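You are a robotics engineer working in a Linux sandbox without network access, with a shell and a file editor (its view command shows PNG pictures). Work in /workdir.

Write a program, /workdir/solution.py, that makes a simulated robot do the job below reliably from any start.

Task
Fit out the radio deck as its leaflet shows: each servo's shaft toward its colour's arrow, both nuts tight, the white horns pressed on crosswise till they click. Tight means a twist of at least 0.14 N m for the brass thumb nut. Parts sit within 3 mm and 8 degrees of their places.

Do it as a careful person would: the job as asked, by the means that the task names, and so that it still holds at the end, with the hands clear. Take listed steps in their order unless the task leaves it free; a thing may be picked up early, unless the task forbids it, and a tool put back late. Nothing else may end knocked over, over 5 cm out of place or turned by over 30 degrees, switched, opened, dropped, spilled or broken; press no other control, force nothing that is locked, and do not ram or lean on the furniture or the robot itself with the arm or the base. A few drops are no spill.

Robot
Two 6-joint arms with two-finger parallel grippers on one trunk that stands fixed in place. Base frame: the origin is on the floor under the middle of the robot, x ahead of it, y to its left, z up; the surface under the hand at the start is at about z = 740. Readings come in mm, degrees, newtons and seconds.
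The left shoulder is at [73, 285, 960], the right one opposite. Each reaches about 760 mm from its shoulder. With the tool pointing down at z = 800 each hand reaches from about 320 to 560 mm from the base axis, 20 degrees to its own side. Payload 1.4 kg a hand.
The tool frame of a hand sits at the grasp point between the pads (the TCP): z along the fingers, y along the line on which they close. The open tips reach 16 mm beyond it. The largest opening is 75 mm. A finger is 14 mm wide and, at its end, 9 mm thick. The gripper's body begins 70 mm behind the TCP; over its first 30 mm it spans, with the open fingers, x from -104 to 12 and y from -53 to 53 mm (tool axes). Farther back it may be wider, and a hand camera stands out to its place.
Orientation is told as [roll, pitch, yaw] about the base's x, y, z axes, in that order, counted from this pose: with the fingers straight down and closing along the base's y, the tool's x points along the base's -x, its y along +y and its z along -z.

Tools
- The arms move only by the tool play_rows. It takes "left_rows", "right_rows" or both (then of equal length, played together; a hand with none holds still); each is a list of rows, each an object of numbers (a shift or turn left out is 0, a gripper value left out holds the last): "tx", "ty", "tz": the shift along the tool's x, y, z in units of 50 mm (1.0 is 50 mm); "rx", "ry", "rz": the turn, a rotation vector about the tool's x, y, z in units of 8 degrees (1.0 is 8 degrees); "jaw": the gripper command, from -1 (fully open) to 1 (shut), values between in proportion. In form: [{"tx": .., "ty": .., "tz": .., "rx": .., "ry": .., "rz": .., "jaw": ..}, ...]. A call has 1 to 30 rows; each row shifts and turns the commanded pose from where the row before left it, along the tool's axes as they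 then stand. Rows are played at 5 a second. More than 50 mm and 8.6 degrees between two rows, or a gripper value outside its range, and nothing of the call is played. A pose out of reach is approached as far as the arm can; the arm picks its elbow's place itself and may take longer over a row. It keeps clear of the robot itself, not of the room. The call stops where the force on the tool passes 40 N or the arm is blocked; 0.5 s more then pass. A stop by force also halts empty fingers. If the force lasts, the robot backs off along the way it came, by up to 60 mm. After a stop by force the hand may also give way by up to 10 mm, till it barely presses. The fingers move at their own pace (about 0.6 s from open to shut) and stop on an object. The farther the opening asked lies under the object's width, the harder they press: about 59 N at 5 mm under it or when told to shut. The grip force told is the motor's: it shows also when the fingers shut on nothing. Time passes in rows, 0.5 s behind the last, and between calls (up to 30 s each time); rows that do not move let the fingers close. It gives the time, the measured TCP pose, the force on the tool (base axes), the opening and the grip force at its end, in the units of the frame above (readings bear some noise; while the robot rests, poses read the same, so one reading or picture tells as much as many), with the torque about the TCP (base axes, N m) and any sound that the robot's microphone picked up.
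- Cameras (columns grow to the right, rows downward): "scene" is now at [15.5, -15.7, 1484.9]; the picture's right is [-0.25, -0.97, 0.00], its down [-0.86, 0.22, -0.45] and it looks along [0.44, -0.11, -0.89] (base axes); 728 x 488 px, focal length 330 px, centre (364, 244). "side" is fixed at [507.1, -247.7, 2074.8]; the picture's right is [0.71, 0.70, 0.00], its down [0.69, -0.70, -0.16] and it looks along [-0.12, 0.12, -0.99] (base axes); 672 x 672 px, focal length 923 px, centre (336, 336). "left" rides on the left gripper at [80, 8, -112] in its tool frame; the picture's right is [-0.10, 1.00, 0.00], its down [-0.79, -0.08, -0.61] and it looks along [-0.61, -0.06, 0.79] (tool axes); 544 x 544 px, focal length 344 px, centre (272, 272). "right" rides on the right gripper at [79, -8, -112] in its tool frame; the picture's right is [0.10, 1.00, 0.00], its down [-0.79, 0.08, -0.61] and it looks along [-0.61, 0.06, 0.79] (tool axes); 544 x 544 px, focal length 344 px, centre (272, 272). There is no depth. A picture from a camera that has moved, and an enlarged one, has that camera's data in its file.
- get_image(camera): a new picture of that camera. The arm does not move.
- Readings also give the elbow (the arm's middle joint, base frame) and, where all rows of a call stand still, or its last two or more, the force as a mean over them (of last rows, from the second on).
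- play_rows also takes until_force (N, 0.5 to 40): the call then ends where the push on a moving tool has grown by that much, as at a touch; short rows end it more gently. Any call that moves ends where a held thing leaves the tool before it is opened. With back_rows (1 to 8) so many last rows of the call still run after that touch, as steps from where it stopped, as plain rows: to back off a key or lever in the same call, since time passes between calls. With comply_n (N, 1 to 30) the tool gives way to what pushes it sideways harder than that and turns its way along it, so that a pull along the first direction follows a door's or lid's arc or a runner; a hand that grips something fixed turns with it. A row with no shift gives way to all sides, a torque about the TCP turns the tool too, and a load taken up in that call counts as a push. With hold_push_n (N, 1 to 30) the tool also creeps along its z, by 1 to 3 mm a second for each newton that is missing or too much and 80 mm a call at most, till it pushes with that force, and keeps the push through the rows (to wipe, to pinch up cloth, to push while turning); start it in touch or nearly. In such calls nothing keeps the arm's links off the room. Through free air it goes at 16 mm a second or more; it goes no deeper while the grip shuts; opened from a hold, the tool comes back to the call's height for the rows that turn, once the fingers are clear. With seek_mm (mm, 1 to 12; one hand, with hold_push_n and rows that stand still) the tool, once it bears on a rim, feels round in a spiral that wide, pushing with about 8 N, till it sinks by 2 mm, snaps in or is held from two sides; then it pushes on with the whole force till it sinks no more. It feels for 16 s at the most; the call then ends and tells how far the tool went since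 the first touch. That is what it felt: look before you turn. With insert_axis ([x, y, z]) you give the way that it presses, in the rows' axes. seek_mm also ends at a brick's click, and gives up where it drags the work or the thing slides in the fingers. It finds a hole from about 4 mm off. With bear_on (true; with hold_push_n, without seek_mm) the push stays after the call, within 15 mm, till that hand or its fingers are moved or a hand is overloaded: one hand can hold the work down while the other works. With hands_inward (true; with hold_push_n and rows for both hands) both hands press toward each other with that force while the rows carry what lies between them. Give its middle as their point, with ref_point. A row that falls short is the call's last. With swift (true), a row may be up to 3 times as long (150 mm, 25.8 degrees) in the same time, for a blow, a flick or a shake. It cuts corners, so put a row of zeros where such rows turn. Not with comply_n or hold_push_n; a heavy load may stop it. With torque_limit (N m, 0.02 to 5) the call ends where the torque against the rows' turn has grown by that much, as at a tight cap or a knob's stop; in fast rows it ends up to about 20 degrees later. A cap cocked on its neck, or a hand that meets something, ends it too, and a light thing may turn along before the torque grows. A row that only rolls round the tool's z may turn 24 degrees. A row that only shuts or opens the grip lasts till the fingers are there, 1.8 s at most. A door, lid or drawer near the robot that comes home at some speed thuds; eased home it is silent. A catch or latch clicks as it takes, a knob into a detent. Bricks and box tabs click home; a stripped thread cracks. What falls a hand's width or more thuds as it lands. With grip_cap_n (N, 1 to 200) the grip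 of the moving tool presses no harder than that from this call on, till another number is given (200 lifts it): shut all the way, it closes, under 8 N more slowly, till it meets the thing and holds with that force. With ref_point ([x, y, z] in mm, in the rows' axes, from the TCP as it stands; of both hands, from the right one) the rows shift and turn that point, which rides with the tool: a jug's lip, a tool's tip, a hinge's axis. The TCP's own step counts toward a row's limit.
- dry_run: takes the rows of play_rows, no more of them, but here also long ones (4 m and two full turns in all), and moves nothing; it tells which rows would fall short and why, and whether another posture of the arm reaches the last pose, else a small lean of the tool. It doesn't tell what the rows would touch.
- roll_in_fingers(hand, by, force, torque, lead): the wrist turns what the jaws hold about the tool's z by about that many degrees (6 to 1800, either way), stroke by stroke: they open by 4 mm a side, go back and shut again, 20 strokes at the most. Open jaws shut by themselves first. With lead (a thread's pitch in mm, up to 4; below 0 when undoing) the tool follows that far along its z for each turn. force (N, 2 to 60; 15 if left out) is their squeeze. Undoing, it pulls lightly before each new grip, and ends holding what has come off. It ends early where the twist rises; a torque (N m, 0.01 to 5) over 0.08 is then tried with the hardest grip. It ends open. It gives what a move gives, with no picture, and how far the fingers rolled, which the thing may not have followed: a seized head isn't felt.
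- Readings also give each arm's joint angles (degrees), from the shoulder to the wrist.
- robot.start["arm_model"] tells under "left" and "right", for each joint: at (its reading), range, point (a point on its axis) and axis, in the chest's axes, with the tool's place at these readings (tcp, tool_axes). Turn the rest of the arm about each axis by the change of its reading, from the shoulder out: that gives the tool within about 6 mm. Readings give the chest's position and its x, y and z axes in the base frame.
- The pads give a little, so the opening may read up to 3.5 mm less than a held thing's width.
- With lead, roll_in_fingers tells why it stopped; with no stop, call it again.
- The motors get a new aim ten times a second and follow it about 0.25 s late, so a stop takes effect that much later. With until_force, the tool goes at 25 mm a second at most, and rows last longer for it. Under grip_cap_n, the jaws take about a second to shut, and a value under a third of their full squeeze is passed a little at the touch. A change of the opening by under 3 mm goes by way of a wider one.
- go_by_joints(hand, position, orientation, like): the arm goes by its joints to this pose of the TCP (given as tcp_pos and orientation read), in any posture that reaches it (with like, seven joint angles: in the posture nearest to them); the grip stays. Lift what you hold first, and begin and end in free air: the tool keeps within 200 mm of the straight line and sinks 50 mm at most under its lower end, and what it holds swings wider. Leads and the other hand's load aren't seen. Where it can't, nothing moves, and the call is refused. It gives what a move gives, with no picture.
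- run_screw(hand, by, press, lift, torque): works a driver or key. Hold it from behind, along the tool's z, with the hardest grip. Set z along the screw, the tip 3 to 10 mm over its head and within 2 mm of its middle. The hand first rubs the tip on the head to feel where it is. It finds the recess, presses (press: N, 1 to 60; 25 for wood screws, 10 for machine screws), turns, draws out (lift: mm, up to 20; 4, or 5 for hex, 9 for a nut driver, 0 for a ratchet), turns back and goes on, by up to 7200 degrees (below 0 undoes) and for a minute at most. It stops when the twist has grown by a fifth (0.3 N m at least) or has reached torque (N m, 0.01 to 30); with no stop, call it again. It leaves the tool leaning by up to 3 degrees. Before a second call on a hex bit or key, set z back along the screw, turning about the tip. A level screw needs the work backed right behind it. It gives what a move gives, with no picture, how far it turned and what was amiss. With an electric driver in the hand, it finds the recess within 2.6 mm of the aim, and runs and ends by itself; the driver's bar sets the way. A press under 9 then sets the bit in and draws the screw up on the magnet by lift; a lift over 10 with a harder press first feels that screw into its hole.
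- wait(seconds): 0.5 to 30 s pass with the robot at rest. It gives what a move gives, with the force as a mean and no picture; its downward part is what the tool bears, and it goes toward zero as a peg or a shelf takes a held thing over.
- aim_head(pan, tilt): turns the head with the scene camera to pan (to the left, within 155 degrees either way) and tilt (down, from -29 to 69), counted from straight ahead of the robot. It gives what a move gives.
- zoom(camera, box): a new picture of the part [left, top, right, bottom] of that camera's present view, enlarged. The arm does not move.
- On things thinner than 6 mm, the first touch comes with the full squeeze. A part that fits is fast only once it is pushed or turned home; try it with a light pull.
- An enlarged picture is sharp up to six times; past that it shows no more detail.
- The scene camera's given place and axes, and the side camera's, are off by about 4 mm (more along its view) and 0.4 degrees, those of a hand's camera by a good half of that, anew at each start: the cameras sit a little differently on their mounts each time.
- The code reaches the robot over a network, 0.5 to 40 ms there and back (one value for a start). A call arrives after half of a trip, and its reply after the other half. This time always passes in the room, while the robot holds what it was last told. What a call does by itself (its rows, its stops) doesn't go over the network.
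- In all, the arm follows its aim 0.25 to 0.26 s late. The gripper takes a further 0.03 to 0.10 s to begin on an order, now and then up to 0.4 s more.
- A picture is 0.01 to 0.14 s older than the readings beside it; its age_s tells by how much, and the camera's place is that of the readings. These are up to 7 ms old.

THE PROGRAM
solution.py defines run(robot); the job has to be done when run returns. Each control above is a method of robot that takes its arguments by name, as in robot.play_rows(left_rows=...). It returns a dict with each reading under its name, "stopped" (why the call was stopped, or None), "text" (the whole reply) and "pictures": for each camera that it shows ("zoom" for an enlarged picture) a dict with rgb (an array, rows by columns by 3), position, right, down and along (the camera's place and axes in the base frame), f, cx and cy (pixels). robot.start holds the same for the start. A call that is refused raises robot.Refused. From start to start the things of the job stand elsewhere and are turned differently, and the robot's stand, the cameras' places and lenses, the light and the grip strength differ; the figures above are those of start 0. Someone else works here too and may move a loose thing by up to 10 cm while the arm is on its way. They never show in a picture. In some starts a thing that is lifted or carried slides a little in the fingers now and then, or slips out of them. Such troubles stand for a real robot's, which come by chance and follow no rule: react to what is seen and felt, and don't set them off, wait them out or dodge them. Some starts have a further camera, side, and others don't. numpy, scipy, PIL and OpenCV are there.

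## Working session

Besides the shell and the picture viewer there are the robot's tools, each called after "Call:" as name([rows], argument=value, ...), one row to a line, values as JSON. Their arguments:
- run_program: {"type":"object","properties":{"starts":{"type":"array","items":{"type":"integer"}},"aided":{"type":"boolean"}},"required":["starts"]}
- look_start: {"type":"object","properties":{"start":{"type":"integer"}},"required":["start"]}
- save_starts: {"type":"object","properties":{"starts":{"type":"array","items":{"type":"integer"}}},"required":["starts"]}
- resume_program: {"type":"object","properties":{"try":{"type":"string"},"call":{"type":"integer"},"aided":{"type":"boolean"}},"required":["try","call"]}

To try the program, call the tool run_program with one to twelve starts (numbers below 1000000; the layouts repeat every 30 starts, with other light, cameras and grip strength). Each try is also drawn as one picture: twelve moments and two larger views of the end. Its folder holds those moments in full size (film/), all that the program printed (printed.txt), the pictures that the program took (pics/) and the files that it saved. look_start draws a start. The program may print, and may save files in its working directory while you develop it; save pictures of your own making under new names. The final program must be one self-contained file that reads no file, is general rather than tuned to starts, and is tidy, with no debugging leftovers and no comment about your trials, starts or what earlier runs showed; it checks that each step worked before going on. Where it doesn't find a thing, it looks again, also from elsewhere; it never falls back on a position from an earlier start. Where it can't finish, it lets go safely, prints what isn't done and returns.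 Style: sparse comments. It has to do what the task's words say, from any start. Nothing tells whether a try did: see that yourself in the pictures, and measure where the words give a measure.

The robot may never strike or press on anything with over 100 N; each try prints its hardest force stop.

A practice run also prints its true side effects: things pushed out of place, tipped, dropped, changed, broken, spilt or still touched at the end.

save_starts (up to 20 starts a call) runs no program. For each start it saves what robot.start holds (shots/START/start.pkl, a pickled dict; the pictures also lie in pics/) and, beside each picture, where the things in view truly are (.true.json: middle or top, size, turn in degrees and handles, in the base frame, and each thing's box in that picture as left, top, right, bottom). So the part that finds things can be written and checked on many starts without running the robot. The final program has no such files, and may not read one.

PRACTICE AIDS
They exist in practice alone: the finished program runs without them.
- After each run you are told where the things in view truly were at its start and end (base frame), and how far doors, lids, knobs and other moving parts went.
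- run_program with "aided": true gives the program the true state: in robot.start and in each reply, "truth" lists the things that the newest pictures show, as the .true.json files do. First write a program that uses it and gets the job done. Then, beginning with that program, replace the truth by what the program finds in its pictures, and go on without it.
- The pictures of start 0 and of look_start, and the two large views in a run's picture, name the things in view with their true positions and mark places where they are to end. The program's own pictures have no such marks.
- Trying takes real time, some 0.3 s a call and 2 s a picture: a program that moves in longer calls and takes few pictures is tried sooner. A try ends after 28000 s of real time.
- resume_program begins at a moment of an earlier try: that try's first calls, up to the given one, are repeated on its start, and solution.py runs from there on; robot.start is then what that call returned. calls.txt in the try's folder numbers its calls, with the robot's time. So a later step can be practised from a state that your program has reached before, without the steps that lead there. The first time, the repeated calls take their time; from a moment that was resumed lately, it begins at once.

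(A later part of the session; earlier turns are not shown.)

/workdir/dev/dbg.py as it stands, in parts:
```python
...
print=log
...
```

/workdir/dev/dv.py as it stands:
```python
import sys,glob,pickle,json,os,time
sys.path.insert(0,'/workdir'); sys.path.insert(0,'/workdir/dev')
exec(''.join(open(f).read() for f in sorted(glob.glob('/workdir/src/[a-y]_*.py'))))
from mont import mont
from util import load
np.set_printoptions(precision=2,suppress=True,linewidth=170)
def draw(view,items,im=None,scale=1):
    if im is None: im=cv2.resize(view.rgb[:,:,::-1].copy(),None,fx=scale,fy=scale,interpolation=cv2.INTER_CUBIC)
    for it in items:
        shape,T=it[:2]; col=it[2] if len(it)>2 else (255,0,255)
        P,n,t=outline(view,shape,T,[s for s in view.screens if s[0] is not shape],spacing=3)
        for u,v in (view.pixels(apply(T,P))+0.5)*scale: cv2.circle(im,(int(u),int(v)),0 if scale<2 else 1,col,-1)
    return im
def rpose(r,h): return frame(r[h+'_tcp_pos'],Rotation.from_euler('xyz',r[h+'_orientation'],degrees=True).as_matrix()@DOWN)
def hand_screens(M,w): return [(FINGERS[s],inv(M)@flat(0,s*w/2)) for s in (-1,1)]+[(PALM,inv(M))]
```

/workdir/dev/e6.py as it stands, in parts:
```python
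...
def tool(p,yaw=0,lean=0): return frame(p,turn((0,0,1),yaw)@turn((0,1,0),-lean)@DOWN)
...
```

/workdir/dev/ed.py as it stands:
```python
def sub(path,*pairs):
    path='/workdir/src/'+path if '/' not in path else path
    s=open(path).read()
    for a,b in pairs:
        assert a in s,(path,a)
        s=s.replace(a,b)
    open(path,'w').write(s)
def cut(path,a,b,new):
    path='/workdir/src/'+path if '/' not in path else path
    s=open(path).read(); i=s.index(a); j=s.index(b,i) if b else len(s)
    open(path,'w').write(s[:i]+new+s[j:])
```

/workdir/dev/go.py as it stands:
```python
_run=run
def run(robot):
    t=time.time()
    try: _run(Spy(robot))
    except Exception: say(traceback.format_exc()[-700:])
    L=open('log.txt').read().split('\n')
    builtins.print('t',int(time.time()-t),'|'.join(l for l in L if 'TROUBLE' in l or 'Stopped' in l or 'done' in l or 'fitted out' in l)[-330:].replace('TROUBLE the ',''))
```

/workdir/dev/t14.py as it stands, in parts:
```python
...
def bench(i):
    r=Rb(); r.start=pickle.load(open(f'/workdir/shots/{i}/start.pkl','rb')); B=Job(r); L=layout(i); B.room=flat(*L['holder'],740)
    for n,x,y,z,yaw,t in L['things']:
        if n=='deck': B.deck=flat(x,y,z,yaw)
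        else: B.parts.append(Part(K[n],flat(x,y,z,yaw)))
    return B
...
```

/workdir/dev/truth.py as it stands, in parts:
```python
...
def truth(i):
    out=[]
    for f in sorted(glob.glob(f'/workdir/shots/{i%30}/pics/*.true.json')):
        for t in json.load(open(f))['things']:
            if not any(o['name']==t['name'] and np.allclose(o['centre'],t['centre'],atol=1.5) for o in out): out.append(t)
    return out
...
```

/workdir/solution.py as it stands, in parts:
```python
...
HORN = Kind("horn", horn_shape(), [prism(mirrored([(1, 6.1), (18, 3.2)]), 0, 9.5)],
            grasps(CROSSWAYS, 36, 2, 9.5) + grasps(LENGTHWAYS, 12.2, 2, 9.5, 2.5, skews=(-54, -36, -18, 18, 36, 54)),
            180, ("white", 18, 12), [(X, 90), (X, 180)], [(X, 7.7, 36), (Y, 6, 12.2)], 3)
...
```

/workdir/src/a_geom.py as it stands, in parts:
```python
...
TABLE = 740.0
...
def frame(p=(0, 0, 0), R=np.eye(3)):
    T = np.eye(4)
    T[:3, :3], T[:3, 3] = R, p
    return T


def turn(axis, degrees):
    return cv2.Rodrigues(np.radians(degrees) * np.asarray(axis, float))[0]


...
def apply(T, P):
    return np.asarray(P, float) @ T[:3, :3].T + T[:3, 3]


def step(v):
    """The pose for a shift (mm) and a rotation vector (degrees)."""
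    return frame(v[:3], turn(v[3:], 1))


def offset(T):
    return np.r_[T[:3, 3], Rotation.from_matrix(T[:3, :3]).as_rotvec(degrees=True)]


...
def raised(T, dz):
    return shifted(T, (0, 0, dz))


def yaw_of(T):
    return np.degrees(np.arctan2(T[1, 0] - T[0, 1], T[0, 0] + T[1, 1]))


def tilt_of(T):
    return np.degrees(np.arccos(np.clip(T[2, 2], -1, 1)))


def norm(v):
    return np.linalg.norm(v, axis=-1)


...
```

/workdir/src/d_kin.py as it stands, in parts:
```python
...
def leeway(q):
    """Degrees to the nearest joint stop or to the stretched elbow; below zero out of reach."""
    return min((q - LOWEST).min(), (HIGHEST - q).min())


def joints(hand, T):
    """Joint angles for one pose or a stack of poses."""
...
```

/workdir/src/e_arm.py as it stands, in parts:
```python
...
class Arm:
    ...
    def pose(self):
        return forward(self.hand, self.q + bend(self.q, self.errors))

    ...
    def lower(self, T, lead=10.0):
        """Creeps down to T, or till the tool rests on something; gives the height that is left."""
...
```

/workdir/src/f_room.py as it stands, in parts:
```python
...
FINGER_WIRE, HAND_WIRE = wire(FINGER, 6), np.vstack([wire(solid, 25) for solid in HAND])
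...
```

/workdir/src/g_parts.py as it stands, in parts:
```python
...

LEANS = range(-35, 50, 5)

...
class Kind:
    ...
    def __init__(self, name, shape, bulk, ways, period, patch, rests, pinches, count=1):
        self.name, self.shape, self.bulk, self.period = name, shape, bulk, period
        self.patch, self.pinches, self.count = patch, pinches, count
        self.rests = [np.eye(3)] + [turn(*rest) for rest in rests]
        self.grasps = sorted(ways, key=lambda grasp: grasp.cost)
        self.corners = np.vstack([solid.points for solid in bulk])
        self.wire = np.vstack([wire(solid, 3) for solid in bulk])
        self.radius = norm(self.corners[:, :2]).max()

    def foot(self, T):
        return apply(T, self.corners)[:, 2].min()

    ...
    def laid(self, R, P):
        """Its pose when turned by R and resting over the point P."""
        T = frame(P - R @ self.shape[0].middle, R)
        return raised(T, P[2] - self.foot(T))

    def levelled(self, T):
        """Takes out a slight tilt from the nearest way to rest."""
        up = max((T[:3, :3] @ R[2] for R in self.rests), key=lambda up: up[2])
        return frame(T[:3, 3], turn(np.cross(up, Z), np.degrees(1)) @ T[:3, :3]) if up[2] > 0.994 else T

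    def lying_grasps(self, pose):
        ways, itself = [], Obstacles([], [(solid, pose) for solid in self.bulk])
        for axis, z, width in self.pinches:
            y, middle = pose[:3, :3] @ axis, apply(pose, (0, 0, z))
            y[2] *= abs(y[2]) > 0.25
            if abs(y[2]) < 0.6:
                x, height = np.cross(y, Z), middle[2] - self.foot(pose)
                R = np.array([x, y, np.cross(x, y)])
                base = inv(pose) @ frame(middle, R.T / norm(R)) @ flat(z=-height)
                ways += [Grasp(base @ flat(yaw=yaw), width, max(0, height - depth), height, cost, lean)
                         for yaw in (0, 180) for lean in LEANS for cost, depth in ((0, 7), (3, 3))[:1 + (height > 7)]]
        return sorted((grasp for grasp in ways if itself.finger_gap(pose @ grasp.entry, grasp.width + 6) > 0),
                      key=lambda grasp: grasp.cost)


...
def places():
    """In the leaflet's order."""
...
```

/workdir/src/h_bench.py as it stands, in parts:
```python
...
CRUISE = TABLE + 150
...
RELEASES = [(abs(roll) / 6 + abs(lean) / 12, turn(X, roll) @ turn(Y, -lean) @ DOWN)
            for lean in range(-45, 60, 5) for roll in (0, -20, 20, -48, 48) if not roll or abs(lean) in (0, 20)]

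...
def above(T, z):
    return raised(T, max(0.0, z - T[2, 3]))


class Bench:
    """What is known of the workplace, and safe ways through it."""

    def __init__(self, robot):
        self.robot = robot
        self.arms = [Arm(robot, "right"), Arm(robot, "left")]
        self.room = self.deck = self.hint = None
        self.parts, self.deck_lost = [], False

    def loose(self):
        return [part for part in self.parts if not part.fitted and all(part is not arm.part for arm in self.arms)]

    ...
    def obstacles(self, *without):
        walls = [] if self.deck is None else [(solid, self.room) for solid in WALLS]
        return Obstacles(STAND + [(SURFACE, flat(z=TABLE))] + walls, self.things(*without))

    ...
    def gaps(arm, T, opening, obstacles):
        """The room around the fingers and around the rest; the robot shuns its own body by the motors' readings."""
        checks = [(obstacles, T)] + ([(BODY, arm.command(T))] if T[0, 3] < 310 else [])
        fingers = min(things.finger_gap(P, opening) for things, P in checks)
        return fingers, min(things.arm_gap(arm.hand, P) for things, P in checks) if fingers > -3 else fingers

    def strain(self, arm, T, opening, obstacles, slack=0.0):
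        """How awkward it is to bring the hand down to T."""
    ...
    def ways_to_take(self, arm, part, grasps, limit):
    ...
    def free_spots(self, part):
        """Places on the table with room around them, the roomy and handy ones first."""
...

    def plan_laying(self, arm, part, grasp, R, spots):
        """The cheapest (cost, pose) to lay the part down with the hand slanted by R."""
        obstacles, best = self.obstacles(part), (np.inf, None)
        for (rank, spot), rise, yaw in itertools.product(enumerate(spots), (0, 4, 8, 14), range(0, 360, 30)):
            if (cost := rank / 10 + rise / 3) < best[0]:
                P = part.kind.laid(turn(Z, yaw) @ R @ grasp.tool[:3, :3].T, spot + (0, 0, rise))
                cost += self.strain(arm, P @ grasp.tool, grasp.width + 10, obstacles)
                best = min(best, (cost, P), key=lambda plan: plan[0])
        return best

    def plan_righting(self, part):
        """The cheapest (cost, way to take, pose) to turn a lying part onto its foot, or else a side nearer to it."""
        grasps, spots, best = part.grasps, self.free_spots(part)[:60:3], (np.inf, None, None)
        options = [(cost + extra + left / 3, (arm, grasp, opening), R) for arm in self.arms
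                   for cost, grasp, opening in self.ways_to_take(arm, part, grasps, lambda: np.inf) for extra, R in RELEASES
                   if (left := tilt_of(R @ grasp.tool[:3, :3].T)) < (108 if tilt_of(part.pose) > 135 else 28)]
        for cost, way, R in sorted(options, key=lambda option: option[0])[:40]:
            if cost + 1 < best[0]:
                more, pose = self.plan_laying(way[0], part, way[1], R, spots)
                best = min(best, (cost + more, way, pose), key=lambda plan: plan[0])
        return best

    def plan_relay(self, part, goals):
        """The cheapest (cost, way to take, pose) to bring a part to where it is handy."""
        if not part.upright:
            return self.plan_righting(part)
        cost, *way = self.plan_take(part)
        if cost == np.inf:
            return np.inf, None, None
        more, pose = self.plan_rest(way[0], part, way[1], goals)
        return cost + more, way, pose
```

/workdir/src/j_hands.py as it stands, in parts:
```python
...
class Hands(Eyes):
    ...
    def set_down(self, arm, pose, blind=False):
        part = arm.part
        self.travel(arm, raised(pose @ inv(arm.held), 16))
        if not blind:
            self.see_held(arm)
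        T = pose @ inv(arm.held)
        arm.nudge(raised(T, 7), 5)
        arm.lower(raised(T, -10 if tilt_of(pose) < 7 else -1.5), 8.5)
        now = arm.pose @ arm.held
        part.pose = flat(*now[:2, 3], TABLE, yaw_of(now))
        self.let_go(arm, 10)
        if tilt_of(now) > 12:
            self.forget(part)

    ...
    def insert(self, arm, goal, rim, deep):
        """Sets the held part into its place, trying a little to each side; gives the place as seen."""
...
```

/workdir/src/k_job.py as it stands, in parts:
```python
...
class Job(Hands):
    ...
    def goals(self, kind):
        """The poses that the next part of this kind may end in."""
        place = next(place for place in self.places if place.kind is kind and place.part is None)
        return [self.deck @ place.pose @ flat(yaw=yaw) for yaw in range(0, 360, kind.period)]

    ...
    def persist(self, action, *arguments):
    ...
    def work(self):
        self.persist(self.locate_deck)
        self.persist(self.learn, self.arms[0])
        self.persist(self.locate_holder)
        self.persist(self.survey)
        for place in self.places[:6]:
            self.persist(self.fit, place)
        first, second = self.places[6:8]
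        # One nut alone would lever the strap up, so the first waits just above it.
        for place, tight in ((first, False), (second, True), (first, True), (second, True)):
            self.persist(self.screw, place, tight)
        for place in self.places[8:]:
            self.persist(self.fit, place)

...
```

```bash
cd /workdir/dev && cat > t27.py <<'EOF'
from t14 import *
cases=((8,(441.5,-240.9,748.7,95.9,-26.2,-45.5)),(29,(480.1,-237,749.5,-57.3,-170.6,0)),(29,(503,-408.6,746.8,85.9,-41.9,-30.3)))
def prep(i,v):
    B=bench(i)
    for pl in B.places[:10]:
        ps=sorted([p for p in B.parts if p.kind is pl.kind and not p.fitted],key=lambda p:-norm(p.pose[:2,3]-v[:2]))
        ps[0].pose=B.deck@pl.pose; ps[0].fitted=True; pl.part=ps[0]
    p=B.loose()[0]; p.pose=step(np.array(v)); return B,p
if __name__=='__main__':
  for i,v in cases[:2]:
    B,p=prep(i,v); print(i,'room',B.room[:3,3],'deck',B.deck[:3,3],yaw_of(B.deck),'foot',HORN.foot(p.pose)); print(p.pose)
    ob=B.obstacles(p); a=B.arms[0]
    for g in sorted(p.grasps,key=lambda g:(g.width,g.lean)):
        T=p.pose@g.entry
        if g.lean%10==0: print(g.width,g.lean,g.grazing,'lee %.0f'%leeway(joints('right',T)),np.array(B.gaps(a,raised(T,2),g.span+7,ob)),'tip',apply(T,(0,0,16)), 'y',T[:3,1])
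EOF
python t27.py; python - <<'EOF'
import sys; sys.path.insert(0,'/workdir/dev')
from truth import *
for i in (8,29):
    print([t for t in truth(i) if 'horn' in t['name'] and 'holder' not in t['name']])
EOF
```

```text
8 room [ 540. -100.  740.] deck [ 312. -142.  740.] -92.0 foot 739.9961746114186
[[   0.69    0.11   -0.71  441.5 ]
 [  -0.67   -0.25   -0.69 -240.9 ]
 [  -0.26    0.96   -0.1   748.7 ]
 [   0.      0.      0.      1.  ]]
36 -30 True lee -11 [-3.7 -3.7] tip [ 436.89 -243.96  744.3 ] y [ 0.69 -0.67 -0.26]
36 -30 True lee -19 [-3.7 -3.7] tip [ 433.75 -247.19  744.3 ] y [-0.69  0.67  0.26]
36 -30 False lee -11 [ 0.16 10.  ] tip [ 440.24 -241.99  748.17] y [ 0.69 -0.67 -0.26]
36 -30 False lee -19 [0.16 1.95] tip [ 431.89 -250.6   748.17] y [-0.69  0.67  0.26]
36 -20 True lee -11 [-3.62 -3.62] tip [ 436.35 -244.13  743.31] y [ 0.69 -0.67 -0.26]
36 -20 True lee 3 [-3.62 -3.62] tip [ 433.91 -246.64  743.31] y [-0.69  0.67  0.26]
36 -20 False lee -11 [ 0.24 28.09] tip [ 440.05 -241.8   747.18] y [ 0.69 -0.67 -0.26]
36 -20 False lee 4 [ 0.24 15.87] tip [ 431.69 -250.42  747.18] y [-0.69  0.67  0.26]
36 -10 True lee -12 [-3.54 -3.54] tip [ 435.62 -244.47  742.26] y [ 0.69 -0.67 -0.26]
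36 -10 True lee 18 [-3.54 -3.54] tip [ 434.23 -245.91  742.26] y [-0.69  0.67  0.26]
36 -10 False lee -12 [ 0.32 32.17] tip [ 439.67 -241.79  746.12] y [ 0.69 -0.67 -0.26]
36 -10 False lee 19 [ 0.32 31.32] tip [ 431.66 -250.04  746.12] y [-0.69  0.67  0.26]
36 0 True lee -14 [-3.46 -3.46] tip [ 434.71 -244.98  741.17] y [ 0.69 -0.67 -0.26]
36 0 True lee 31 [-3.46 -3.46] tip [ 434.71 -244.98  741.17] y [-0.69  0.67  0.26]
36 0 False lee -14 [ 0.41 34.13] tip [ 435.46 -245.71  745.03] y [ 0.69 -0.67 -0.26]
36 0 False lee 31 [ 0.41 38.37] tip [ 435.46 -245.71  745.03] y [-0.69  0.67  0.26]
36 10 True lee -16 [-3.46 -3.46] tip [ 434.23 -245.91  742.26] y [ 0.69 -0.67 -0.26]
36 10 True lee 44 [-3.46 -3.46] tip [ 435.62 -244.47  742.26] y [-0.69  0.67  0.26]
36 10 False lee -16 [ 0.41 36.57] tip [ 433.41 -248.25  746.12] y [ 0.69 -0.67 -0.26]
36 10 False lee 43 [ 0.41 38.37] tip [ 437.93 -243.58  746.12] y [-0.69  0.67  0.26]
36 20 True lee -19 [-3.46 -3.46] tip [ 433.91 -246.64  743.31] y [ 0.69 -0.67 -0.26]
36 20 True lee 56 [-3.46 -3.46] tip [ 436.35 -244.13  743.31] y [-0.69  0.67  0.26]
36 20 False lee -18 [ 0.41 35.51] tip [ 433.26 -248.8   747.18] y [ 0.69 -0.67 -0.26]
36 20 False lee 55 [ 0.41 32.91] tip [ 438.48 -243.42  747.18] y [-0.69  0.67  0.26]
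36 30 True lee -22 [-3.46 -3.46] tip [ 433.75 -247.19  744.3 ] y [ 0.69 -0.67 -0.26]
36 30 True lee 57 [-3.46 -3.46] tip [ 436.89 -243.96  744.3 ] y [-0.69  0.67  0.26]
36 30 False lee -22 [ 0.41 29.02] tip [ 433.28 -249.17  748.17] y [ 0.69 -0.67 -0.26]
36 30 False lee 57 [ 0.41 27.76] tip [ 438.85 -243.43  748.17] y [-0.69  0.67  0.26]
36 40 True lee -25 [-3.46 -3.46] tip [ 433.4  -247.89  745.2 ] y [ 0.69 -0.67 -0.26]
36 40 True lee 49 [-3.46 -3.46] tip [ 437.58 -243.59  745.2 ] y [-0.69  0.67  0.26]
36 40 False lee -25 [ 0.41 12.31] tip [ 433.45 -249.33  749.06] y [ 0.69 -0.67 -0.26]
36 40 False lee 49 [ 0.41 20.82] tip [ 439.02 -243.59  749.06] y [-0.69  0.67  0.26]
29 room [ 490. -100.  740.] deck [ 259. -176.  740.] -93.0 foot 739.9891740989387
[[  -0.8    0.6   -0.   480.1]
 [   0.6    0.8    0.  -237. ]
 [   0.    -0.    -1.   749.5]
 [   0.     0.     0.     1. ]]
12.2 -30 True lee -12 [-35.09 -35.09] tip [ 475.11 -233.23  743.24] y [0.6 0.8 0. ]
12.2 -30 True lee -5 [ 1.74 16.36] tip [ 485.08 -240.77  743.24] y [-0.6 -0.8 -0. ]
12.2 -20 True lee 10 [-16.71 -16.71] tip [ 475.31 -233.38  742.21] y [0.6 0.8 0. ]
12.2 -20 True lee -7 [ 1.82 32.44] tip [ 484.88 -240.62  742.21] y [-0.6 -0.8 -0. ]
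12.2 -10 True lee 27 [  1.9  -16.26] tip [ 475.71 -233.68  741.12] y [0.6 0.8 0. ]
12.2 -10 True lee -9 [ 1.9  40.02] tip [ 484.48 -240.32  741.12] y [-0.6 -0.8 -0. ]
12.2 0 True lee 40 [ 1.99 -3.04] tip [ 480.1  -237.    739.99] y [0.6 0.8 0. ]
12.2 0 True lee -12 [ 1.99 35.76] tip [ 480.1  -237.    739.99] y [-0.6 -0.8 -0. ]
12.2 10 True lee 52 [ 1.99 13.84] tip [ 482.49 -238.81  741.12] y [0.6 0.8 0. ]
12.2 10 True lee -15 [ 1.99 15.98] tip [ 477.7  -235.19  741.12] y [-0.6 -0.8 -0. ]
12.2 20 True lee 64 [ 1.99 32.52] tip [ 482.89 -239.11  742.21] y [0.6 0.8 0. ]
12.2 20 True lee -20 [ 1.99 -4.82] tip [ 477.31 -234.89  742.21] y [-0.6 -0.8 -0. ]
12.2 30 True lee 65 [ 1.99 34.15] tip [ 483.29 -239.41  743.24] y [0.6 0.8 0. ]
12.2 30 True lee -25 [  1.99 -24.34] tip [ 476.91 -234.58  743.24] y [-0.6 -0.8 -0. ]
12.2 40 True lee 56 [ 1.99 20.76] tip [ 483.29 -239.41  744.17] y [0.6 0.8 0. ]
12.2 40 True lee -30 [  1.99 -41.87] tip [ 476.91 -234.58  744.17] y [-0.6 -0.8 -0. ]
36 -30 True lee -12 [-28.3 -28.3] tip [ 476.47 -241.78  743.24] y [-0.8  0.6  0. ]
36 -30 True lee -7 [ 1.74 16.36] tip [ 483.72 -232.22  743.24] y [ 0.8 -0.6 -0. ]
36 -20 True lee 9 [-11.2 -11.2] tip [ 476.47 -241.78  742.21] y [-0.8  0.6  0. ]
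36 -20 True lee -8 [ 1.82 36.13] tip [ 483.72 -232.22  742.21] y [ 0.8 -0.6 -0. ]
36 -10 True lee 26 [ 1.9  -6.17] tip [ 476.47 -241.78  741.12] y [-0.8  0.6  0. ]
36 -10 True lee -11 [ 1.9  54.84] tip [ 483.72 -232.22  741.12] y [ 0.8 -0.6 -0. ]
36 0 True lee 40 [1.99 5.98] tip [ 480.1  -237.    739.99] y [-0.8  0.6  0. ]
36 0 True lee -13 [ 1.99 48.75] tip [ 480.1  -237.    739.99] y [ 0.8 -0.6 -0. ]
36 10 True lee 52 [ 1.99 20.56] tip [ 482.66 -233.61  741.12] y [-0.8  0.6  0. ]
36 10 True lee -17 [ 1.99 31.95] tip [ 477.53 -240.39  741.12] y [ 0.8 -0.6 -0. ]
36 20 True lee 64 [ 1.99 36.87] tip [ 482.81 -233.41  742.21] y [-0.8  0.6  0. ]
36 20 True lee -21 [ 1.99 13.24] tip [ 477.38 -240.59  742.21] y [ 0.8 -0.6 -0. ]
36 30 True lee 66 [ 1.99 52.67] tip [ 482.66 -233.61  743.24] y [-0.8  0.6  0. ]
36 30 True lee -26 [ 1.99 -5.06] tip [ 477.53 -240.39  743.24] y [ 0.8 -0.6 -0. ]
36 40 True lee 57 [ 1.99 29.61] tip [ 482.51 -233.81  744.17] y [-0.8  0.6  0. ]
36 40 True lee -31 [  1.99 -22.17] tip [ 477.68 -240.19  744.17] y [ 0.8 -0.6 -0. ]
[{'name': 'white servo horn', 'centre': [400.0, -294.0, 745.0], 'size': [36.0, 12.0, 10.0], 'yaw': -71.0, 'tilt': 0, 'foot_top_z': [740.0, 749.0], 'box': [0, 269, 9, 281]}, {'name': 'white servo horn', 'centre': [423.0, -247.0, 746.0], 'size': [36.0, 12.0, 10.0], 'yaw': 132.0, 'tilt': 90, 'foot_top_z': [737.0, 755.0], 'box': [36, 276, 51, 294]}, {'name': 'white servo horn', 'centre': [443.0, 40.0, 745.0], 'size': [36.0, 12.0, 10.0], 'yaw': -12.0, 'tilt': 0, 'foot_top_z': [740.0, 749.0], 'box': [271, 264, 281, 289]}]
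[{'name': 'white servo horn', 'centre': [500.0, 36.0, 745.0], 'size': [36.0, 12.0, 10.0], 'yaw': -28.0, 'tilt': 0, 'foot_top_z': [740.0, 749.0], 'box': [327, 288, 344, 309]}, {'name': 'white servo horn', 'centre': [496.0, -240.0, 745.0], 'size': [36.0, 12.0, 10.0], 'yaw': -37.0, 'tilt': 180, 'foot_top_z': [740.0, 749.0]}, {'name': 'white servo horn', 'centre': [368.0, -231.0, 745.0], 'size': [36.0, 12.0, 10.0], 'yaw': -26.0, 'tilt': 0, 'foot_top_z': [740.0, 749.0], 'box': [85, 220, 100, 249]}]
```

```bash
cd /workdir && grep -n "== \|TROUBLE" runs/026_start29/log.txt | tail -22 | cut -c1-220; cat dev/lg.sh; grep -n "== \|TROUBLE" runs/026_start8/log.txt | tail -32 | cut -c1-200 | head -16
```

```text
886:919 TROUBLE the right arm was stopped on its way
1421:986 == plan horn inf [] [ 503.  -408.6  746.8   85.9  -41.9  -30.3]
1422:986 == by relay inf
1423:986 TROUBLE the horn cannot be reached
1426:988 == plan horn inf [] [ 503.  -408.6  746.8   85.9  -41.9  -30.3]
1427:988 == by relay inf
1428:988 TROUBLE the horn cannot be reached
1431:990 == plan horn inf [] [ 503.  -408.6  746.8   85.9  -41.9  -30.3]
1432:990 == by relay inf
1433:990 TROUBLE the horn cannot be reached
1436:992 == plan horn inf [] [ 503.  -408.6  746.8   85.9  -41.9  -30.3]
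1437:992 == by relay inf
1438:992 TROUBLE the horn cannot be reached
1441:994 == plan horn inf [] [ 503.  -408.6  746.8   85.9  -41.9  -30.3]
1442:994 == by relay inf
1443:994 TROUBLE the horn cannot be reached
1446:996 == plan horn inf [] [ 503.  -408.6  746.8   85.9  -41.9  -30.3]
1447:996 == by relay inf
1448:996 TROUBLE the horn cannot be reached
1451:998 == plan horn inf [] [ 503.  -408.6  746.8   85.9  -41.9  -30.3]
1452:998 == by relay inf
1453:998 TROUBLE the horn cannot be reached
#!/bin/bash
# lg.sh RUN FROM TO [width]
sed "s/play_rows //; s/'right_rows'/R/; s/'left_rows'/L/; s/stops so far.*//; s/; the commanded pose.*//; s/\(\.[0-9][0-9]\)[0-9][0-9]*/\1/g; s/  */ /g; s/'//g; s/(right hand)//" /workdir/runs/$1/log.txt | awk -v a=$2 -v b=$3 '$1>=a && $1<=b' | cut -c1-${4:-220}
516:621 == plan horn 0.21807049736694792 ('right', 36, 0, np.float64(50.0)) [ 419.8 -288.   740.     0.    -0.   -70.2]
541:652 == plan horn 3.098065423451027 ('right', 36, 20, np.float64(50.0)) [461.4  50.7 740.   -0.   -0.  -11.5]
583:697 == plan horn inf [] [ 441.5 -240.9  748.7   95.9  -26.2  -45.5]
584:697 == by relay inf
585:697 TROUBLE the horn cannot be reached
586:699 == plan horn inf [] [ 441.5 -240.9  748.7   95.9  -26.2  -45.5]
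587:699 == by relay inf
588:699 TROUBLE the horn cannot be reached
589:701 == plan horn inf [] [ 441.5 -240.9  748.7   95.9  -26.2  -45.5]
590:701 == by relay inf
591:701 TROUBLE the horn cannot be reached
592:703 == plan horn inf [] [ 441.5 -240.9  748.7   95.9  -26.2  -45.5]
593:703 == by relay inf
594:703 TROUBLE the horn cannot be reached
595:705 == plan horn inf [] [ 441.5 -240.9  748.7   95.9  -26.2  -45.5]
596:705 == by relay inf
```

```bash
cd /workdir && grep -n "== \|TROUBLE" runs/026_start29/log.txt | cut -c1-200 | sed -n 10,30p; dev/lg.sh 026_start29 895 921 200
```

```text
159:196 == relay battery right 24 -10 True [ 254.3 -373.5  740.     0.     0.     5.4] [386.5 -56.8 740.    0.    0.    0. ]
168:222 == plan battery 0.812330206942234 ('right', 48, -5, np.float64(62.0)) [386.7 -56.6 740.    0.    0.    0.1]
188:249 == plan strap 0.13692239159678168 ('right', 16, 0, np.float64(30.0)) [ 427.4 -254.1  740.    -0.    -0.    72.2]
214:283 == plan nut 0.007963258422022812 ('right', 21.4, 0, np.float64(35.4)) [ 361.3 -144.8  740.    -0.     0.     7.5]
234:311 == strokes right 33 180.0
280:378 == plan nut 4.732897931004411 ('right', 21.4, -25, np.float64(35.4)) [ 204.7 -328.7  740.    -0.     0.    -8.4]
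297:403 == strokes right 5 160.00000000000003
588:707 == strokes right 33 180.0
654:760 == strokes right 5 160.00000000000003
662:765 TROUBLE the fingers did not close on the nut by the battery
665:767 == strokes right 5 160.00000000000003
717:806 == plan horn 0.2317741548602018 ('right', 36, 0, np.float64(50.0)) [ 349.5 -231.1  740.     0.     0.   -25.2]
763:835 == plan horn 3.6992095521861037 ('left', 36, 5, np.float64(50.0)) [483.1  41.2 740.   -0.    0.  -27.9]
827:882 == plan horn inf [] [ 480.1 -237.   749.5  -57.3 -170.6   -0. ]
828:882 == by relay 43.74969144025063
829:882 == relay horn right 12.2 45 True [ 480.1 -237.   749.5  -57.3 -170.6   -0. ] [ 392.9 -162.9  759.4  -76.6  -76.6  -64.3]
843:894 TROUBLE the fingers did not close on the horn
846:896 == plan horn inf [] [ 473.5 -236.7  749.5  -56.2 -171.    -0. ]
847:896 == by relay 46.15347803343586
848:896 == relay horn right 36 45 True [ 473.5 -236.7  749.5  -56.2 -171.    -0. ] [ 396.7 -161.9  752.7  -97.4  -26.1   21.9]
853:900 TROUBLE the horn is not where it was
895 {R: 1} [484.2, -226.5, 763.9] [5.3, -45.4, -38.9] F [-0.3, -0.3, 0.7] T [-0.03, -0.02, -0.02] w 8.2 0.0 
896 {R: 9} [482.6, -228.5, 892.7] [4.6, -45.0, -38.5] F [-3.7, -1.9, -1.7] T [0.01, -0.06, -0.01] w 8.2 0.0 
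896 == plan horn inf [] [ 473.5 -236.7 749.5 -56.2 -171. -0. ]
896 == by relay 46.15
896 == relay horn right 36 45 True [ 473.5 -236.7 749.5 -56.2 -171. -0. ] [ 396.7 -161.9 752.7 -97.4 -26.1 21.9]
897 {R: 21} [490.3, -245.9, 803.1] [-5.4, -49.3, 59.0] F [-1.3, -0.3, 1.3] T [0.0, 0.01, -0.02] w 49.9 0.0 
898 {R: 1} [490.3, -246.1, 802.1] [-5.4, -49.3, 59.0] F [0.0, 0.6, 0.5] T [-0.04, 0.02, -0.03] w 49.9 0.1 
899 {R: 1} [490.3, -246.1, 802.0] [-5.4, -49.3, 59.0] F [-0.3, 0.8, 0.6] T [0.0, -0.02, -0.02] w 49.9 0.0 
900 sight horn 0.36 [-13.9 14.7 -1.1 -1.4 3.2 -28.4]
900 TROUBLE the horn is not where it was
901 {R: 1} [489.5, -245.9, 801.6] [-5.4, -49.3, 59.0] F [1.0, 0.4, 0.3] T [0.01, 0.03, 0.0] w 57.8 0.2 
902 {R: 7} [486.7, -246.0, 900.0] [-4.7, -49.0, 58.4] F [-0.9, 1.0, -1.9] T [-0.04, -0.02, -0.01] w 57.8 0.1 
903 {R: 12} [264.7, -93.5, 950.8] [3.0, -8.8, 45.3] F [2.5, 0.6, 0.6] T [-0.02, 0.02, 0.04] w 74.8 0.1 
904 {R: 1} [264.8, -93.6, 950.7] [3.0, -8.8, 45.3] F [0.7, 0.4, 0.2] T [0.02, 0.0, -0.02] w 74.8 0.0 
905 sight deck 1.00 [-0.6 1.8 1.2 -0.4 0.5 1.2]
905 sight horn 0.20 [ 0.7 -1.7 0.7 -2.3 -1.3 12.3]
905 fitted horn on the red servo 0.19 [ 0.7 -1.7 0.7 -2.3 -1.3 12.3]
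906 {R: 10} [472.0, -236.0, 932.8] [2.6, -8.8, 9.4] F [-1.1, -0.3, -0.3] T [-0.03, 0.02, -0.01] w 74.8 0.0 
907 {R: 1} [472.0, -236.0, 932.9] [2.6, -8.8, 9.4] F [-2.0, -0.4, -0.3] T [0.01, 0.0, 0.04] w 74.8 0.0 
909 sight horn 0.37 [ -1.4 8.1 -0.9 0.5 -0.5 -74.3]
909 sight horn 0.24 [-0.6 0. -0.1 2.6 54.5 -2.5]
909 sight horn 0.54 [ 6.2 1.3 -0.2 16.3 14.2 2.3]
909 sight horn 0.27 [ 1.8 0.4 10.4 5.7 -48.5 1.7]
909 sight horn 0.33 [-7.6 0.7 3.1 0.4 11.6 1. ]
909 sight horn 0.26 [-0.4 -7.7 -1. 1.6 0.1 44.7]
909 sight horn 0.97 [ 7.5 0.3 0.7 3.1 1.6 -14.2]
909 sight horn 0.25 [ 0.3 7.6 -0.9 -1.1 -0.3 43.5]
909 sight horn 0.97 [ -7.5 -0.2 0.6 -3. -1.6 -14.2]
909 == plan horn inf [] [ 480.5 -345.5 749.5 142.1 -110.5 -0. ]
909 == by relay 43.74
909 == relay horn right 12.2 -30 True [ 480.5 -345.5 749.5 142.1 -110.5 -0. ] [ 392.9 -162.8 759.8 -80.2 80.2 61.5]
910 {R: 20} [497.7, -337.5, 788.6] [-4.0, 27.0, 102.2] F [0.6, 0.2, 1.1] T [0.02, 0.03, 0.0] w 25.8 0.0 
911 {R: 1} [497.7, -337.5, 788.7] [-4.0, 27.0, 102.2] F [0.2, 0.2, 0.5] T [0.01, 0.03, -0.02] w 25.8 0.1 
912 sight horn 1.00 [-2.7 2.6 -0.2 2.9 -0.2 0.5]
913 {R: 3} [491.4, -336.6, 772.7] [-3.3, 27.4, 102.5] F [-0.7, -0.2, 1.4] T [0.03, 0.06, 0.02] w 25.8 0.0 
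914 sight horn 1.00 [-0.7 0.1 -0.8 3.1 0.2 -0. ]
915 {R: 2} [491.6, -335.7, 764.0] [-3.6, 27.4, 102.4] F [-0.6, 0.4, 0.1] T [0.0, 0.0, -0.01] w 25.8 0.0 
916 {R: 1} [490.5, -335.5, 759.7] [-3.5, 27.4, 102.5] F [-0.3, 1.0, 0.0] T [-0.06, 0.01, 0.02] w 25.8 0.2 
917 {R: 1} [489.3, -335.2, 756.1] [-3.1, 27.4, 102.6] F [-1.0, -0.2, 0.8] T [0.07, 0.01, 0.01] w 25.7 0.1 
917 at [-0.2 2.2 -0.2 -0.3 0.2 -0.3]
918 {R: 1, grip_cap_n: 200} [490.4, -335.6, 756.7] [-3.3, 27.5, 102.1] F [-1.6, -0.2, 2.7] T [0.09, 0.06, 0.02] w 10.5 54.5 
919 {R: 3} [490.3, -338.5, 761.1] [-2.9, 28.1, 102.1] F [-3.6, -1.3, 0.9] T [-0.09, -0.04, -0.02] w 0.0 41.4 
919 TROUBLE the right arm was stopped on its way
920 {R: 1} [490.6, -337.6, 761.4] [-2.9, 28.1, 102.2] F [-0.8, 0.1, 0.5] T [0.01, 0.02, -0.03] w 8.2 0.0 
921 {R: 9} [487.9, -339.8, 883.4] [-2.3, 28.1, 102.4] F [1.6, 1.1, -0.2] T [-0.01, -0.04, -0.04] w 8.2 0.1 
```

```bash
cd /workdir && cat dev/ed.py && python - <<'EOF'
import sys; sys.path.insert(0,'dev')
from ed import *
sub('src/g_parts.py',
("""        self.grasps = sorted(ways, key=lambda grasp: grasp.cost)
        self.corners""","""        self.ups = np.array([R[2] @ turn(Z, yaw) for R in self.rests for yaw in range(0, 360, period)])
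        self.grasps = sorted(ways, key=lambda grasp: grasp.cost)
        self.corners"""),
("""    def levelled(self, T):
        \"\"\"Takes out a slight tilt from the nearest way to rest.\"\"\"
        up = max((T[:3, :3] @ R[2] for R in self.rests), key=lambda up: up[2])
        return frame(T[:3, 3], turn(np.cross(up, Z), np.degrees(1)) @ T[:3, :3]) if up[2] > 0.994 else T
""","""    def settling(self, R):
        \"\"\"By how many degrees it tips when let go turned by R, and how far from upright it then rests.\"\"\"
        up = self.ups[np.argmax(self.ups @ R[2])]
        return np.degrees(np.arccos(np.clip([up @ R[2], up[2]], -1, 1)))

    def levelled(self, T):
        \"\"\"Takes out a slight tilt from the nearest way to rest.\"\"\"
        up = T[:3, :3] @ self.ups[np.argmax(self.ups @ T[2, :3])]
        return frame(T[:3, 3], turn(np.cross(up, Z), np.degrees(1)) @ T[:3, :3]) if up[2] > 0.994 else T
"""),
("y[2] *= abs(y[2]) > 0.25","y[2] *= abs(y[2]) > 0.35"))
cut('src/h_bench.py',"    def plan_laying(","    def plan_relay(",'''    def plan_laying(self, arm, part, grasp, R, spots):
        """The cheapest (cost, pose) to lay the part down with the hand slanted by R."""
        obstacles, best, rise = self.obstacles(part), (np.inf, None), fall(part.kind, grasp, R) * Z
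        for (rank, spot), yaw in itertools.product(enumerate(spots), range(0, 360, 30)):
            if rank / 10 < best[0] - 2:
                P = part.kind.laid(turn(Z, yaw) @ R @ grasp.tool[:3, :3].T, spot + rise)
                cost = rank / 10 + self.strain(arm, P @ grasp.tool, grasp.width + 10, obstacles)
                best = min(best, (cost, P), key=lambda plan: plan[0])
        return best

    def plan_righting(self, part):
        """The cheapest (cost, way to take, pose) to turn a lying part onto its foot, or else a side nearer to it."""
        grasps, spots, options, best = part.grasps, self.free_spots(part)[:60:3], [], (np.inf, None, None)
        for arm in self.arms:
            for (cost, grasp, opening), (extra, R) in itertools.product(
                    self.ways_to_take(arm, part, grasps, lambda: np.inf), RELEASES):
                tip, tilt = part.kind.settling(R @ grasp.tool[:3, :3].T)
                if tip < (26 if tilt < 1 else 20) and (drop := fall(part.kind, grasp, R)) < 20:
                    options.append((cost + extra + (tip + tilt + drop) / 3, (arm, grasp, opening), R))
        for cost, way, R in sorted(options, key=lambda option: option[0])[:150]:
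            if cost + 2 < best[0]:
                more, pose = self.plan_laying(way[0], part, way[1], R, spots)
                best = min(best, (cost + more, way, pose), key=lambda plan: plan[0])
        return best

''')
sub('src/h_bench.py',("""class Bench:""","""def fall(kind, grasp, R):
    \"\"\"How far a part must be dropped for a hand that is slanted by R to stay off the table.\"\"\"
    T = kind.laid(R @ grasp.tool[:3, :3].T, np.zeros(3)) @ grasp.tool
    finger = FINGER_WIRE + (0, grasp.width / 2 + 5, 0)
    return max(0, 9 - apply(T, HAND_WIRE)[:, 2].min(), 1 - apply(T, [finger, finger * (1, -1, 1)])[..., 2].min())


class Bench:"""),("for lean in range(-45, 60, 5) for roll","for lean in range(-45, 65, 5) for roll"))
sub('src/j_hands.py',("arm.lower(raised(T, -10 if tilt_of(pose) < 7 else -1.5), 8.5)","arm.lower(raised(T, -10 if tilt_of(pose) < 7 and part.kind.foot(pose) < TABLE + 2 else -1.5), 8.5)"))
EOF
cd dev; cat > t26.py <<'EOF'
from t27 import *
cases=((8,(425,-245,748.7,95.9,-26.2,-45.5)),(29,(496,-240,749.5,-57.3,-170.6,0)),(29,(503,-408.6,746.8,85.9,-41.9,-30.3)),(29,(400,-160,746.1,90,0,0)),(29,(400,-160,746.1,69.3,69.3,69.3)))
for i,v in cases:
    B,p=prep(i,v); t=time.time()
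    c,way,P=B.plan_relay(p,B.goals(HORN)); print(i,v,'tilt %.0f'%tilt_of(p.pose),len(p.grasps),'cost %.0f'%c,way and gs(*way[:2]),P is not None and np.array((tilt_of(P),HORN.foot(P),180-tilt_of(P@way[1].tool))),'%.1fs'%(time.time()-t))
    print('   ',*['%s:%d'%(gs(a,g),round(c)) for a in B.arms for c,g,o in B.ways_to_take(a,p,p.grasps,lambda:np.inf) if g.lean%10==0])
EOF
python t26.py
```

```text
def sub(path,*pairs):
    path='/workdir/src/'+path if '/' not in path else path
    s=open(path).read()
    for a,b in pairs:
        assert a in s,(path,a)
        s=s.replace(a,b)
    open(path,'w').write(s)
def cut(path,a,b,new):
    path='/workdir/src/'+path if '/' not in path else path
    s=open(path).read(); i=s.index(a); j=s.index(b,i) if b else len(s)
    open(path,'w').write(s[:i]+new+s[j:])
8 (425, -245, 748.7, 95.9, -26.2, -45.5) tilt 96 68 cost 25 36/35 [ 25.81 742.06  35.  ] 0.7s
    36/0:1 36/-10:2 36/10:2 36/-20:4 36/20:4 36/0:3 36/-10:4 36/10:4 36/30:9 36/-20:6 36/20:6 36/30:8
29 (496, -240, 749.5, -57.3, -170.6, 0) tilt 180 68 cost 49 36/45 [104.99 741.28  30.  ] 0.6s
    36/10:9 36/20:6 12/20:6 36/30:8 12/30:8 36/40:10 12/40:10
29 (503, -408.6, 746.8, 85.9, -41.9, -30.3) tilt 94 34 cost inf None False 0.4s
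   
29 (400, -160, 746.1, 90, 0, 0) tilt 90 34 cost 18 36/-30 [ 15.   740.46  45.  ] 0.8s
    36/0:3 36/0:3 36/-10:4 36/10:4 36/-10:4 36/10:4 36/-20:6 36/20:8 36/-20:6 36/20:6 36/-30:8 36/-30:8 36/30:8 36/40:10 L36/40:13
29 (400, -160, 746.1, 69.3, 69.3, 69.3) tilt 90 34 cost 21 36/-15 [ 25.02 744.76  50.  ] 0.6s
    36/0:3 36/-10:4 36/10:4 36/20:10
```

```bash
cd /workdir && cd dev && export OMP_NUM_THREADS=1 && (python t14.py $(seq 0 14) > ../tmp/a.txt 2>&1 & python t14.py $(seq 15 29) > ../tmp/b.txt 2>&1; wait); cat ../tmp/a.txt ../tmp/b.txt
```

```text
0 3s 
1 5s 
2 7s 
3 10s bat[d15 r10 48/-20*]
4 6s red[d9 r8 40/40], rec[dinf r10 24/0*]
5 17s red[dinf r9 L20/35], nut[d9 r9 21/45], hor[d10 r8 12/30], hor[d10 r11 L12/0*]
6 13s gre[dinf r9 20/45], rec[d15 r15 48/45]
7 11s rec[d15 r10 24/0*]
8 19s nut[d15 r9 21/-30*], hor[dinf rinf ]
9 3s 
10 3s 
11 5s rec[dinf r14 24/40*], hor[dinf r21 12/45*]
12 17s 
13 15s nut[d13 r10 21/-30*], hor[d11 r22 L12/0*]
14 6s 
15 16s nut[d8 r8 21/-10*], nut[dinf rinf ]
16 8s bat[dinf r9 48/10*]
17 24s yel[dinf r15 20/40*], red[dinf r8 20/0*], hor[dinf r10 12/-20*], hor[dinf rinf ]
18 4s 
19 41s nut[dinf r19 21/-30*]
20 17s 
21 23s rec[d25 r10 24/45*], nut[d13 r10 21/-20*]
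22 15s 
23 4s stroke right 13
24 18s nut[d12 r8 21/-20*]
25 3s rec[d18 r10 24/40*]
26 6s 
27 5s rec[d14 r9 24/-30*], bat[dinf r11 24/30*]
28 9s 
29 7s 
```

```bash
cd /workdir/dev && cat > t28.py <<'EOF'
from t14 import *
for i in map(int,sys.argv[1:]):
    B=bench(i); print(i,'room',B.room[:2,3],'deck',B.deck[:2,3],yaw_of(B.deck))
    for p in B.parts:
        d=p.pose[:2,3]-B.room[:2,3]
        if d[1]<-290 or d[0]>0 or p.pose[0,3]<240: print('  ',p.kind.name,p.pose[:3,3],'yaw %.0f'%yaw_of(p.pose),'wall %.0f leaflet %.0f'%(d[1]+345,40-d[0]))
EOF
python t28.py 8 11 13 15 17 19 21 24
```

```text
8 room [ 540. -100.] deck [ 312. -142.] -92.0
   nut [ 418. -415.  740.] yaw 8 wall 30 leaflet 162
11 room [ 490. -150.] deck [276. -30.] -93.0
   receiver [ 329. -458.  740.] yaw -33 wall 37 leaflet 201
   strap [ 235. -243.  740.] yaw -113 wall 252 leaflet 295
   horn [ 483. -460.  740.] yaw 30 wall 35 leaflet 47
13 room [ 640. -100.] deck [442. -78.] 81.0
   nut [ 343. -416.  740.] yaw -21 wall 29 leaflet 337
15 room [ 540. -100.] deck [ 307. -152.] -98.0
   nut [ 474. -407.  740.] yaw 92 wall 38 leaflet 106
   nut [ 525. -424.  740.] yaw 165 wall 21 leaflet 55
17 room [ 690. -250.] deck [ 475. -320.] -90.0
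   horn [ 532. -572.  740.] yaw -124 wall 23 leaflet 198
19 room [ 540. -100.] deck [ 310. -126.] -80.0
   nut [ 392. -405.  740.] yaw 99 wall 40 leaflet 188
   nut [ 254. -422.  740.] yaw 130 wall 23 leaflet 326
21 room [ 540. -150.] deck [ 334. -245.] -89.0
   nut [ 283. -463.  740.] yaw 101 wall 32 leaflet 297
   nut [ 553. -309.  740.] yaw -14 wall 186 leaflet 27
24 room [ 540. -100.] deck [ 303. -168.] -80.0
   horn [ 545. -229.  746.] yaw 58 wall 216 leaflet 35
   nut [ 346. -408.  740.] yaw -178 wall 37 leaflet 234
```

```bash
cd /workdir/dev && cat > t29.py <<'EOF'
from t14 import *
def best(i,name,xy,ways=None,n=8):
    B=bench(i); p=min([p for p in B.parts if p.kind.name==name],key=lambda p:norm(p.pose[:2,3]-xy)); B.parts=[p]
    ob=B.obstacles(p); out=[]; a=B.arms[0]
    for g in ways or p.grasps:
        T=p.pose@g.entry; l=leeway(joints('right',T))
        if l<-2: continue
        f,r=B.gaps(a,raised(T,2),g.span+7,ob); out.append((min(l-2,(f-1.2)*3,r-4),l,leeway(joints('right',above(T,CRUISE))),f,r,g,T))
    for m,l,l2,f,r,g,T in sorted(out,key=lambda o:-o[0])[:n]: print(i,name,'m %.1f lee %.0f %.0f f %.1f r %.1f'%(m,l,l2,f,r),g.width,g.lean,'span %.0f cost %.0f'%(g.span,g.cost),'z',T[:3,2],'y',T[:3,1],'q',joints('right',T).round())
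if __name__=='__main__':
    best(15,'nut',(525,-424)); best(17,'horn',(532,-572)); best(11,'horn',(483,-460),n=3); best(19,'nut',(254,-422),n=3)
EOF
python t29.py
```

```text
15 nut m -3.5 lee 30 24 f 3.7 r 0.5 21.4 -35 span 21 cost 6 z [-0.   -0.57 -0.82] y [-1.  0.  0.] q [  1.  63.  74.  44.  35. -88.]
15 nut m -6.7 lee 11 11 f 3.7 r -2.7 21.4 -35 span 21 cost 6 z [ 0.15 -0.55 -0.82] y [-0.97 -0.26  0.  ] q [   1.   54.   93.   23.   34. -107.]
15 nut m -7.5 lee 33 22 f 4.0 r -3.5 21.4 45 span 21 cost 8 z [-0.   -0.71 -0.71] y [ 1. -0.  0.] q [-4. 57. 76. 43. 45. 85.]
15 nut m -12.0 lee 20 -1 f 3.7 r -8.0 21.4 -35 span 21 cost 6 z [-0.15 -0.55 -0.82] y [-0.97  0.26  0.  ] q [  1.  76.  47.  68.  34. -71.]
15 nut m -13.3 lee 37 21 f -3.2 r -3.2 21.4 35 span 21 cost 6 z [-0.   -0.57 -0.82] y [ 1. -0.  0.] q [-7. 56. 75. 44. 35. 81.]
15 nut m -13.5 lee 39 19 f 3.5 r -9.5 21.4 -30 span 22 cost 8 z [-0.01 -0.51 -0.86] y [-0.96  0.26 -0.14] q [  0.  64.  68.  49.  31. -72.]
15 nut m -13.5 lee 11 11 f 3.5 r -9.5 21.4 -30 span 22 cost 8 z [ 0.01 -0.51 -0.86] y [-0.96 -0.26  0.14] q [   0.   58.   81.   40.   31. -107.]
15 nut m -15.5 lee 11 -12 f -4.0 r -4.0 21.4 -10 span 22 cost 3 z [-0.08 -0.21 -0.98] y [-0.5   0.86 -0.14] q [ -7.  75.  37.  71.  12. -36.]
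17 horn m -2.0 lee 6 6 f 3.7 r 2.0 12.2 -35 span 28 cost 11 z [ 0.02 -0.57 -0.82] y [-1.   -0.03  0.  ] q [ -16.   64.   72.   32.   33. -112.]
17 horn m -4.8 lee 7 -12 f 3.7 r -0.8 12.2 -35 span 20 cost 10 z [-0.16 -0.55 -0.82] y [-0.96  0.28  0.  ] q [-16.  83.  33.  65.  35. -89.]
17 horn m -12.8 lee 11 -12 f -3.1 r -3.1 12.2 40 span 20 cost 10 z [-0.18 -0.62 -0.77] y [ 0.96 -0.28  0.  ] q [-22.  76.  37.  63.  40.  83.]
17 horn m -14.5 lee 6 6 f 3.8 r -10.5 12.2 -30 span 28 cost 10 z [ 0.02 -0.5  -0.87] y [-1.   -0.03  0.  ] q [ -18.   64.   69.   36.   28. -112.]
17 horn m -16.1 lee 44 32 f 4.0 r -12.1 12.2 45 span 28 cost 12 z [ 0.02 -0.71 -0.71] y [1.   0.03 0.  ] q [-21.  61.  70.  28.  41.  59.]
17 horn m -16.1 lee 12 -12 f 4.0 r -12.1 12.2 45 span 20 cost 11 z [-0.19 -0.68 -0.71] y [ 0.96 -0.28  0.  ] q [-20.  76.  38.  62.  45.  84.]
17 horn m -16.9 lee 8 -12 f 3.8 r -12.9 12.2 -30 span 20 cost 9 z [-0.14 -0.48 -0.87] y [-0.96  0.28  0.  ] q [-17.  81.  34.  65.  30. -91.]
17 horn m -17.0 lee 40 26 f 4.0 r -13.0 12.2 40 span 28 cost 12 z [ 0.02 -0.64 -0.77] y [1.   0.03 0.  ] q [-22.  62.  66.  33.  36.  60.]
11 horn m 2.2 lee 32 26 f 4.0 r 6.2 12.2 45 span 34 cost 14 z [-0.07 -0.7  -0.71] y [ 0.99 -0.1   0.  ] q [-9. 52. 87. 39. 45. 86.]
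11 horn m -3.4 lee 29 27 f 3.8 r 0.6 12.2 -30 span 34 cost 11 z [-0.05 -0.5  -0.87] y [-0.99  0.1   0.  ] q [ -5.  56.  86.  39.  30. -89.]
11 horn m -4.9 lee 31 28 f 3.7 r -0.9 12.2 -35 span 34 cost 12 z [-0.06 -0.57 -0.82] y [-0.99  0.1   0.  ] q [ -3.  58.  85.  40.  35. -87.]
19 nut m 1.9 lee 47 27 f 2.4 r 5.9 21.4 -30 span 22 cost 8 z [-0.31 -0.41 -0.86] y [-0.64  0.76 -0.14] q [ -6.  36. 128.  33.  26. -40.]
19 nut m -0.8 lee 47 20 f 2.2 r 3.2 21.4 -30 span 22 cost 8 z [-0.4  -0.32 -0.86] y [-0.42  0.9  -0.14] q [-10.  40. 120.  41.  23. -28.]
19 nut m -2.7 lee 25 33 f 3.7 r 1.3 21.4 -35 span 21 cost 6 z [-0.05 -0.57 -0.82] y [-1.    0.09  0.  ] q [  4.  30. 150.   6.  35. -80.]
```

```bash
cd /workdir && python - <<'EOF'
import sys; sys.path.insert(0,'dev')
from ed import *
sub('src/g_parts.py',("LEANS = range(-35, 50, 5)","LEANS = (-38, *range(-35, 55, 5))"))
sub('src/k_job.py',("        self.persist(self.survey)\n","        self.persist(self.survey)\n        print('== room', offset(self.room), offset(self.deck), self.arms[0].errors)\n"))
EOF
cd dev; export OMP_NUM_THREADS=1; python t29.py | awk 'NR<=3 || (NR>8 && NR<12) || NR==17 || NR==20'; (python t14.py 11 15 > ../tmp/a.txt 2>&1 & python t14.py 17 19 > ../tmp/b.txt 2>&1; wait); cat ../tmp/a.txt ../tmp/b.txt; cd ..; dev/mk.sh dev/dbg.py dev/go.py
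```

```text
15 nut m 2.9 lee 29 6 f 3.8 r 6.9 21.4 50 span 22 cost 11 z [-0.09 -0.77 -0.64] y [ 0.99 -0.   -0.14] q [-2. 66. 61. 59. 50. 87.]
15 nut m 2.9 lee 31 31 f 3.8 r 6.9 21.4 50 span 22 cost 11 z [ 0.09 -0.77 -0.64] y [ 0.99 -0.    0.14] q [-2. 52. 88. 29. 50. 87.]
15 nut m 2.7 lee 31 22 f 4.0 r 6.7 21.4 50 span 21 cost 8 z [-0.   -0.77 -0.64] y [ 1. -0.  0.] q [-2. 58. 76. 44. 50. 87.]
17 horn m -1.8 lee 6 6 f 3.7 r 2.2 12.2 -38 span 28 cost 11 z [ 0.02 -0.62 -0.79] y [-1.   -0.03  0.  ] q [ -16.   64.   73.   29.   36. -112.]
17 horn m -2.0 lee 6 6 f 3.7 r 2.0 12.2 -35 span 28 cost 11 z [ 0.02 -0.57 -0.82] y [-1.   -0.03  0.  ] q [ -16.   64.   72.   32.   33. -112.]
17 horn m -2.4 lee 5 -12 f 3.7 r 1.6 12.2 -38 span 20 cost 10 z [-0.17 -0.59 -0.79] y [-0.96  0.28  0.  ] q [-15.  84.  31.  66.  38. -89.]
11 horn m 2.7 lee 29 26 f 4.0 r 6.7 12.2 50 span 34 cost 14 z [-0.08 -0.76 -0.64] y [ 0.99 -0.1   0.  ] q [-7. 53. 86. 39. 50. 89.]
19 nut m 2.9 lee 16 27 f 3.8 r 6.9 21.4 50 span 22 cost 11 z [ 0.02 -0.77 -0.64] y [ 0.99 -0.09  0.14] q [ -4.  17. 159.  -3.  50.  91.]
11 6s rec[dinf r14 24/40*], hor[dinf r21 12/45*]
15 29s nut[d8 r8 21/-10*], nut[d17 r22 21/50]
17 18s yel[dinf r12 40/50*], red[dinf r8 20/0*], hor[dinf r10 12/-20*], hor[dinf rinf ]
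19 32s nut[d18 r25 21/50]
```

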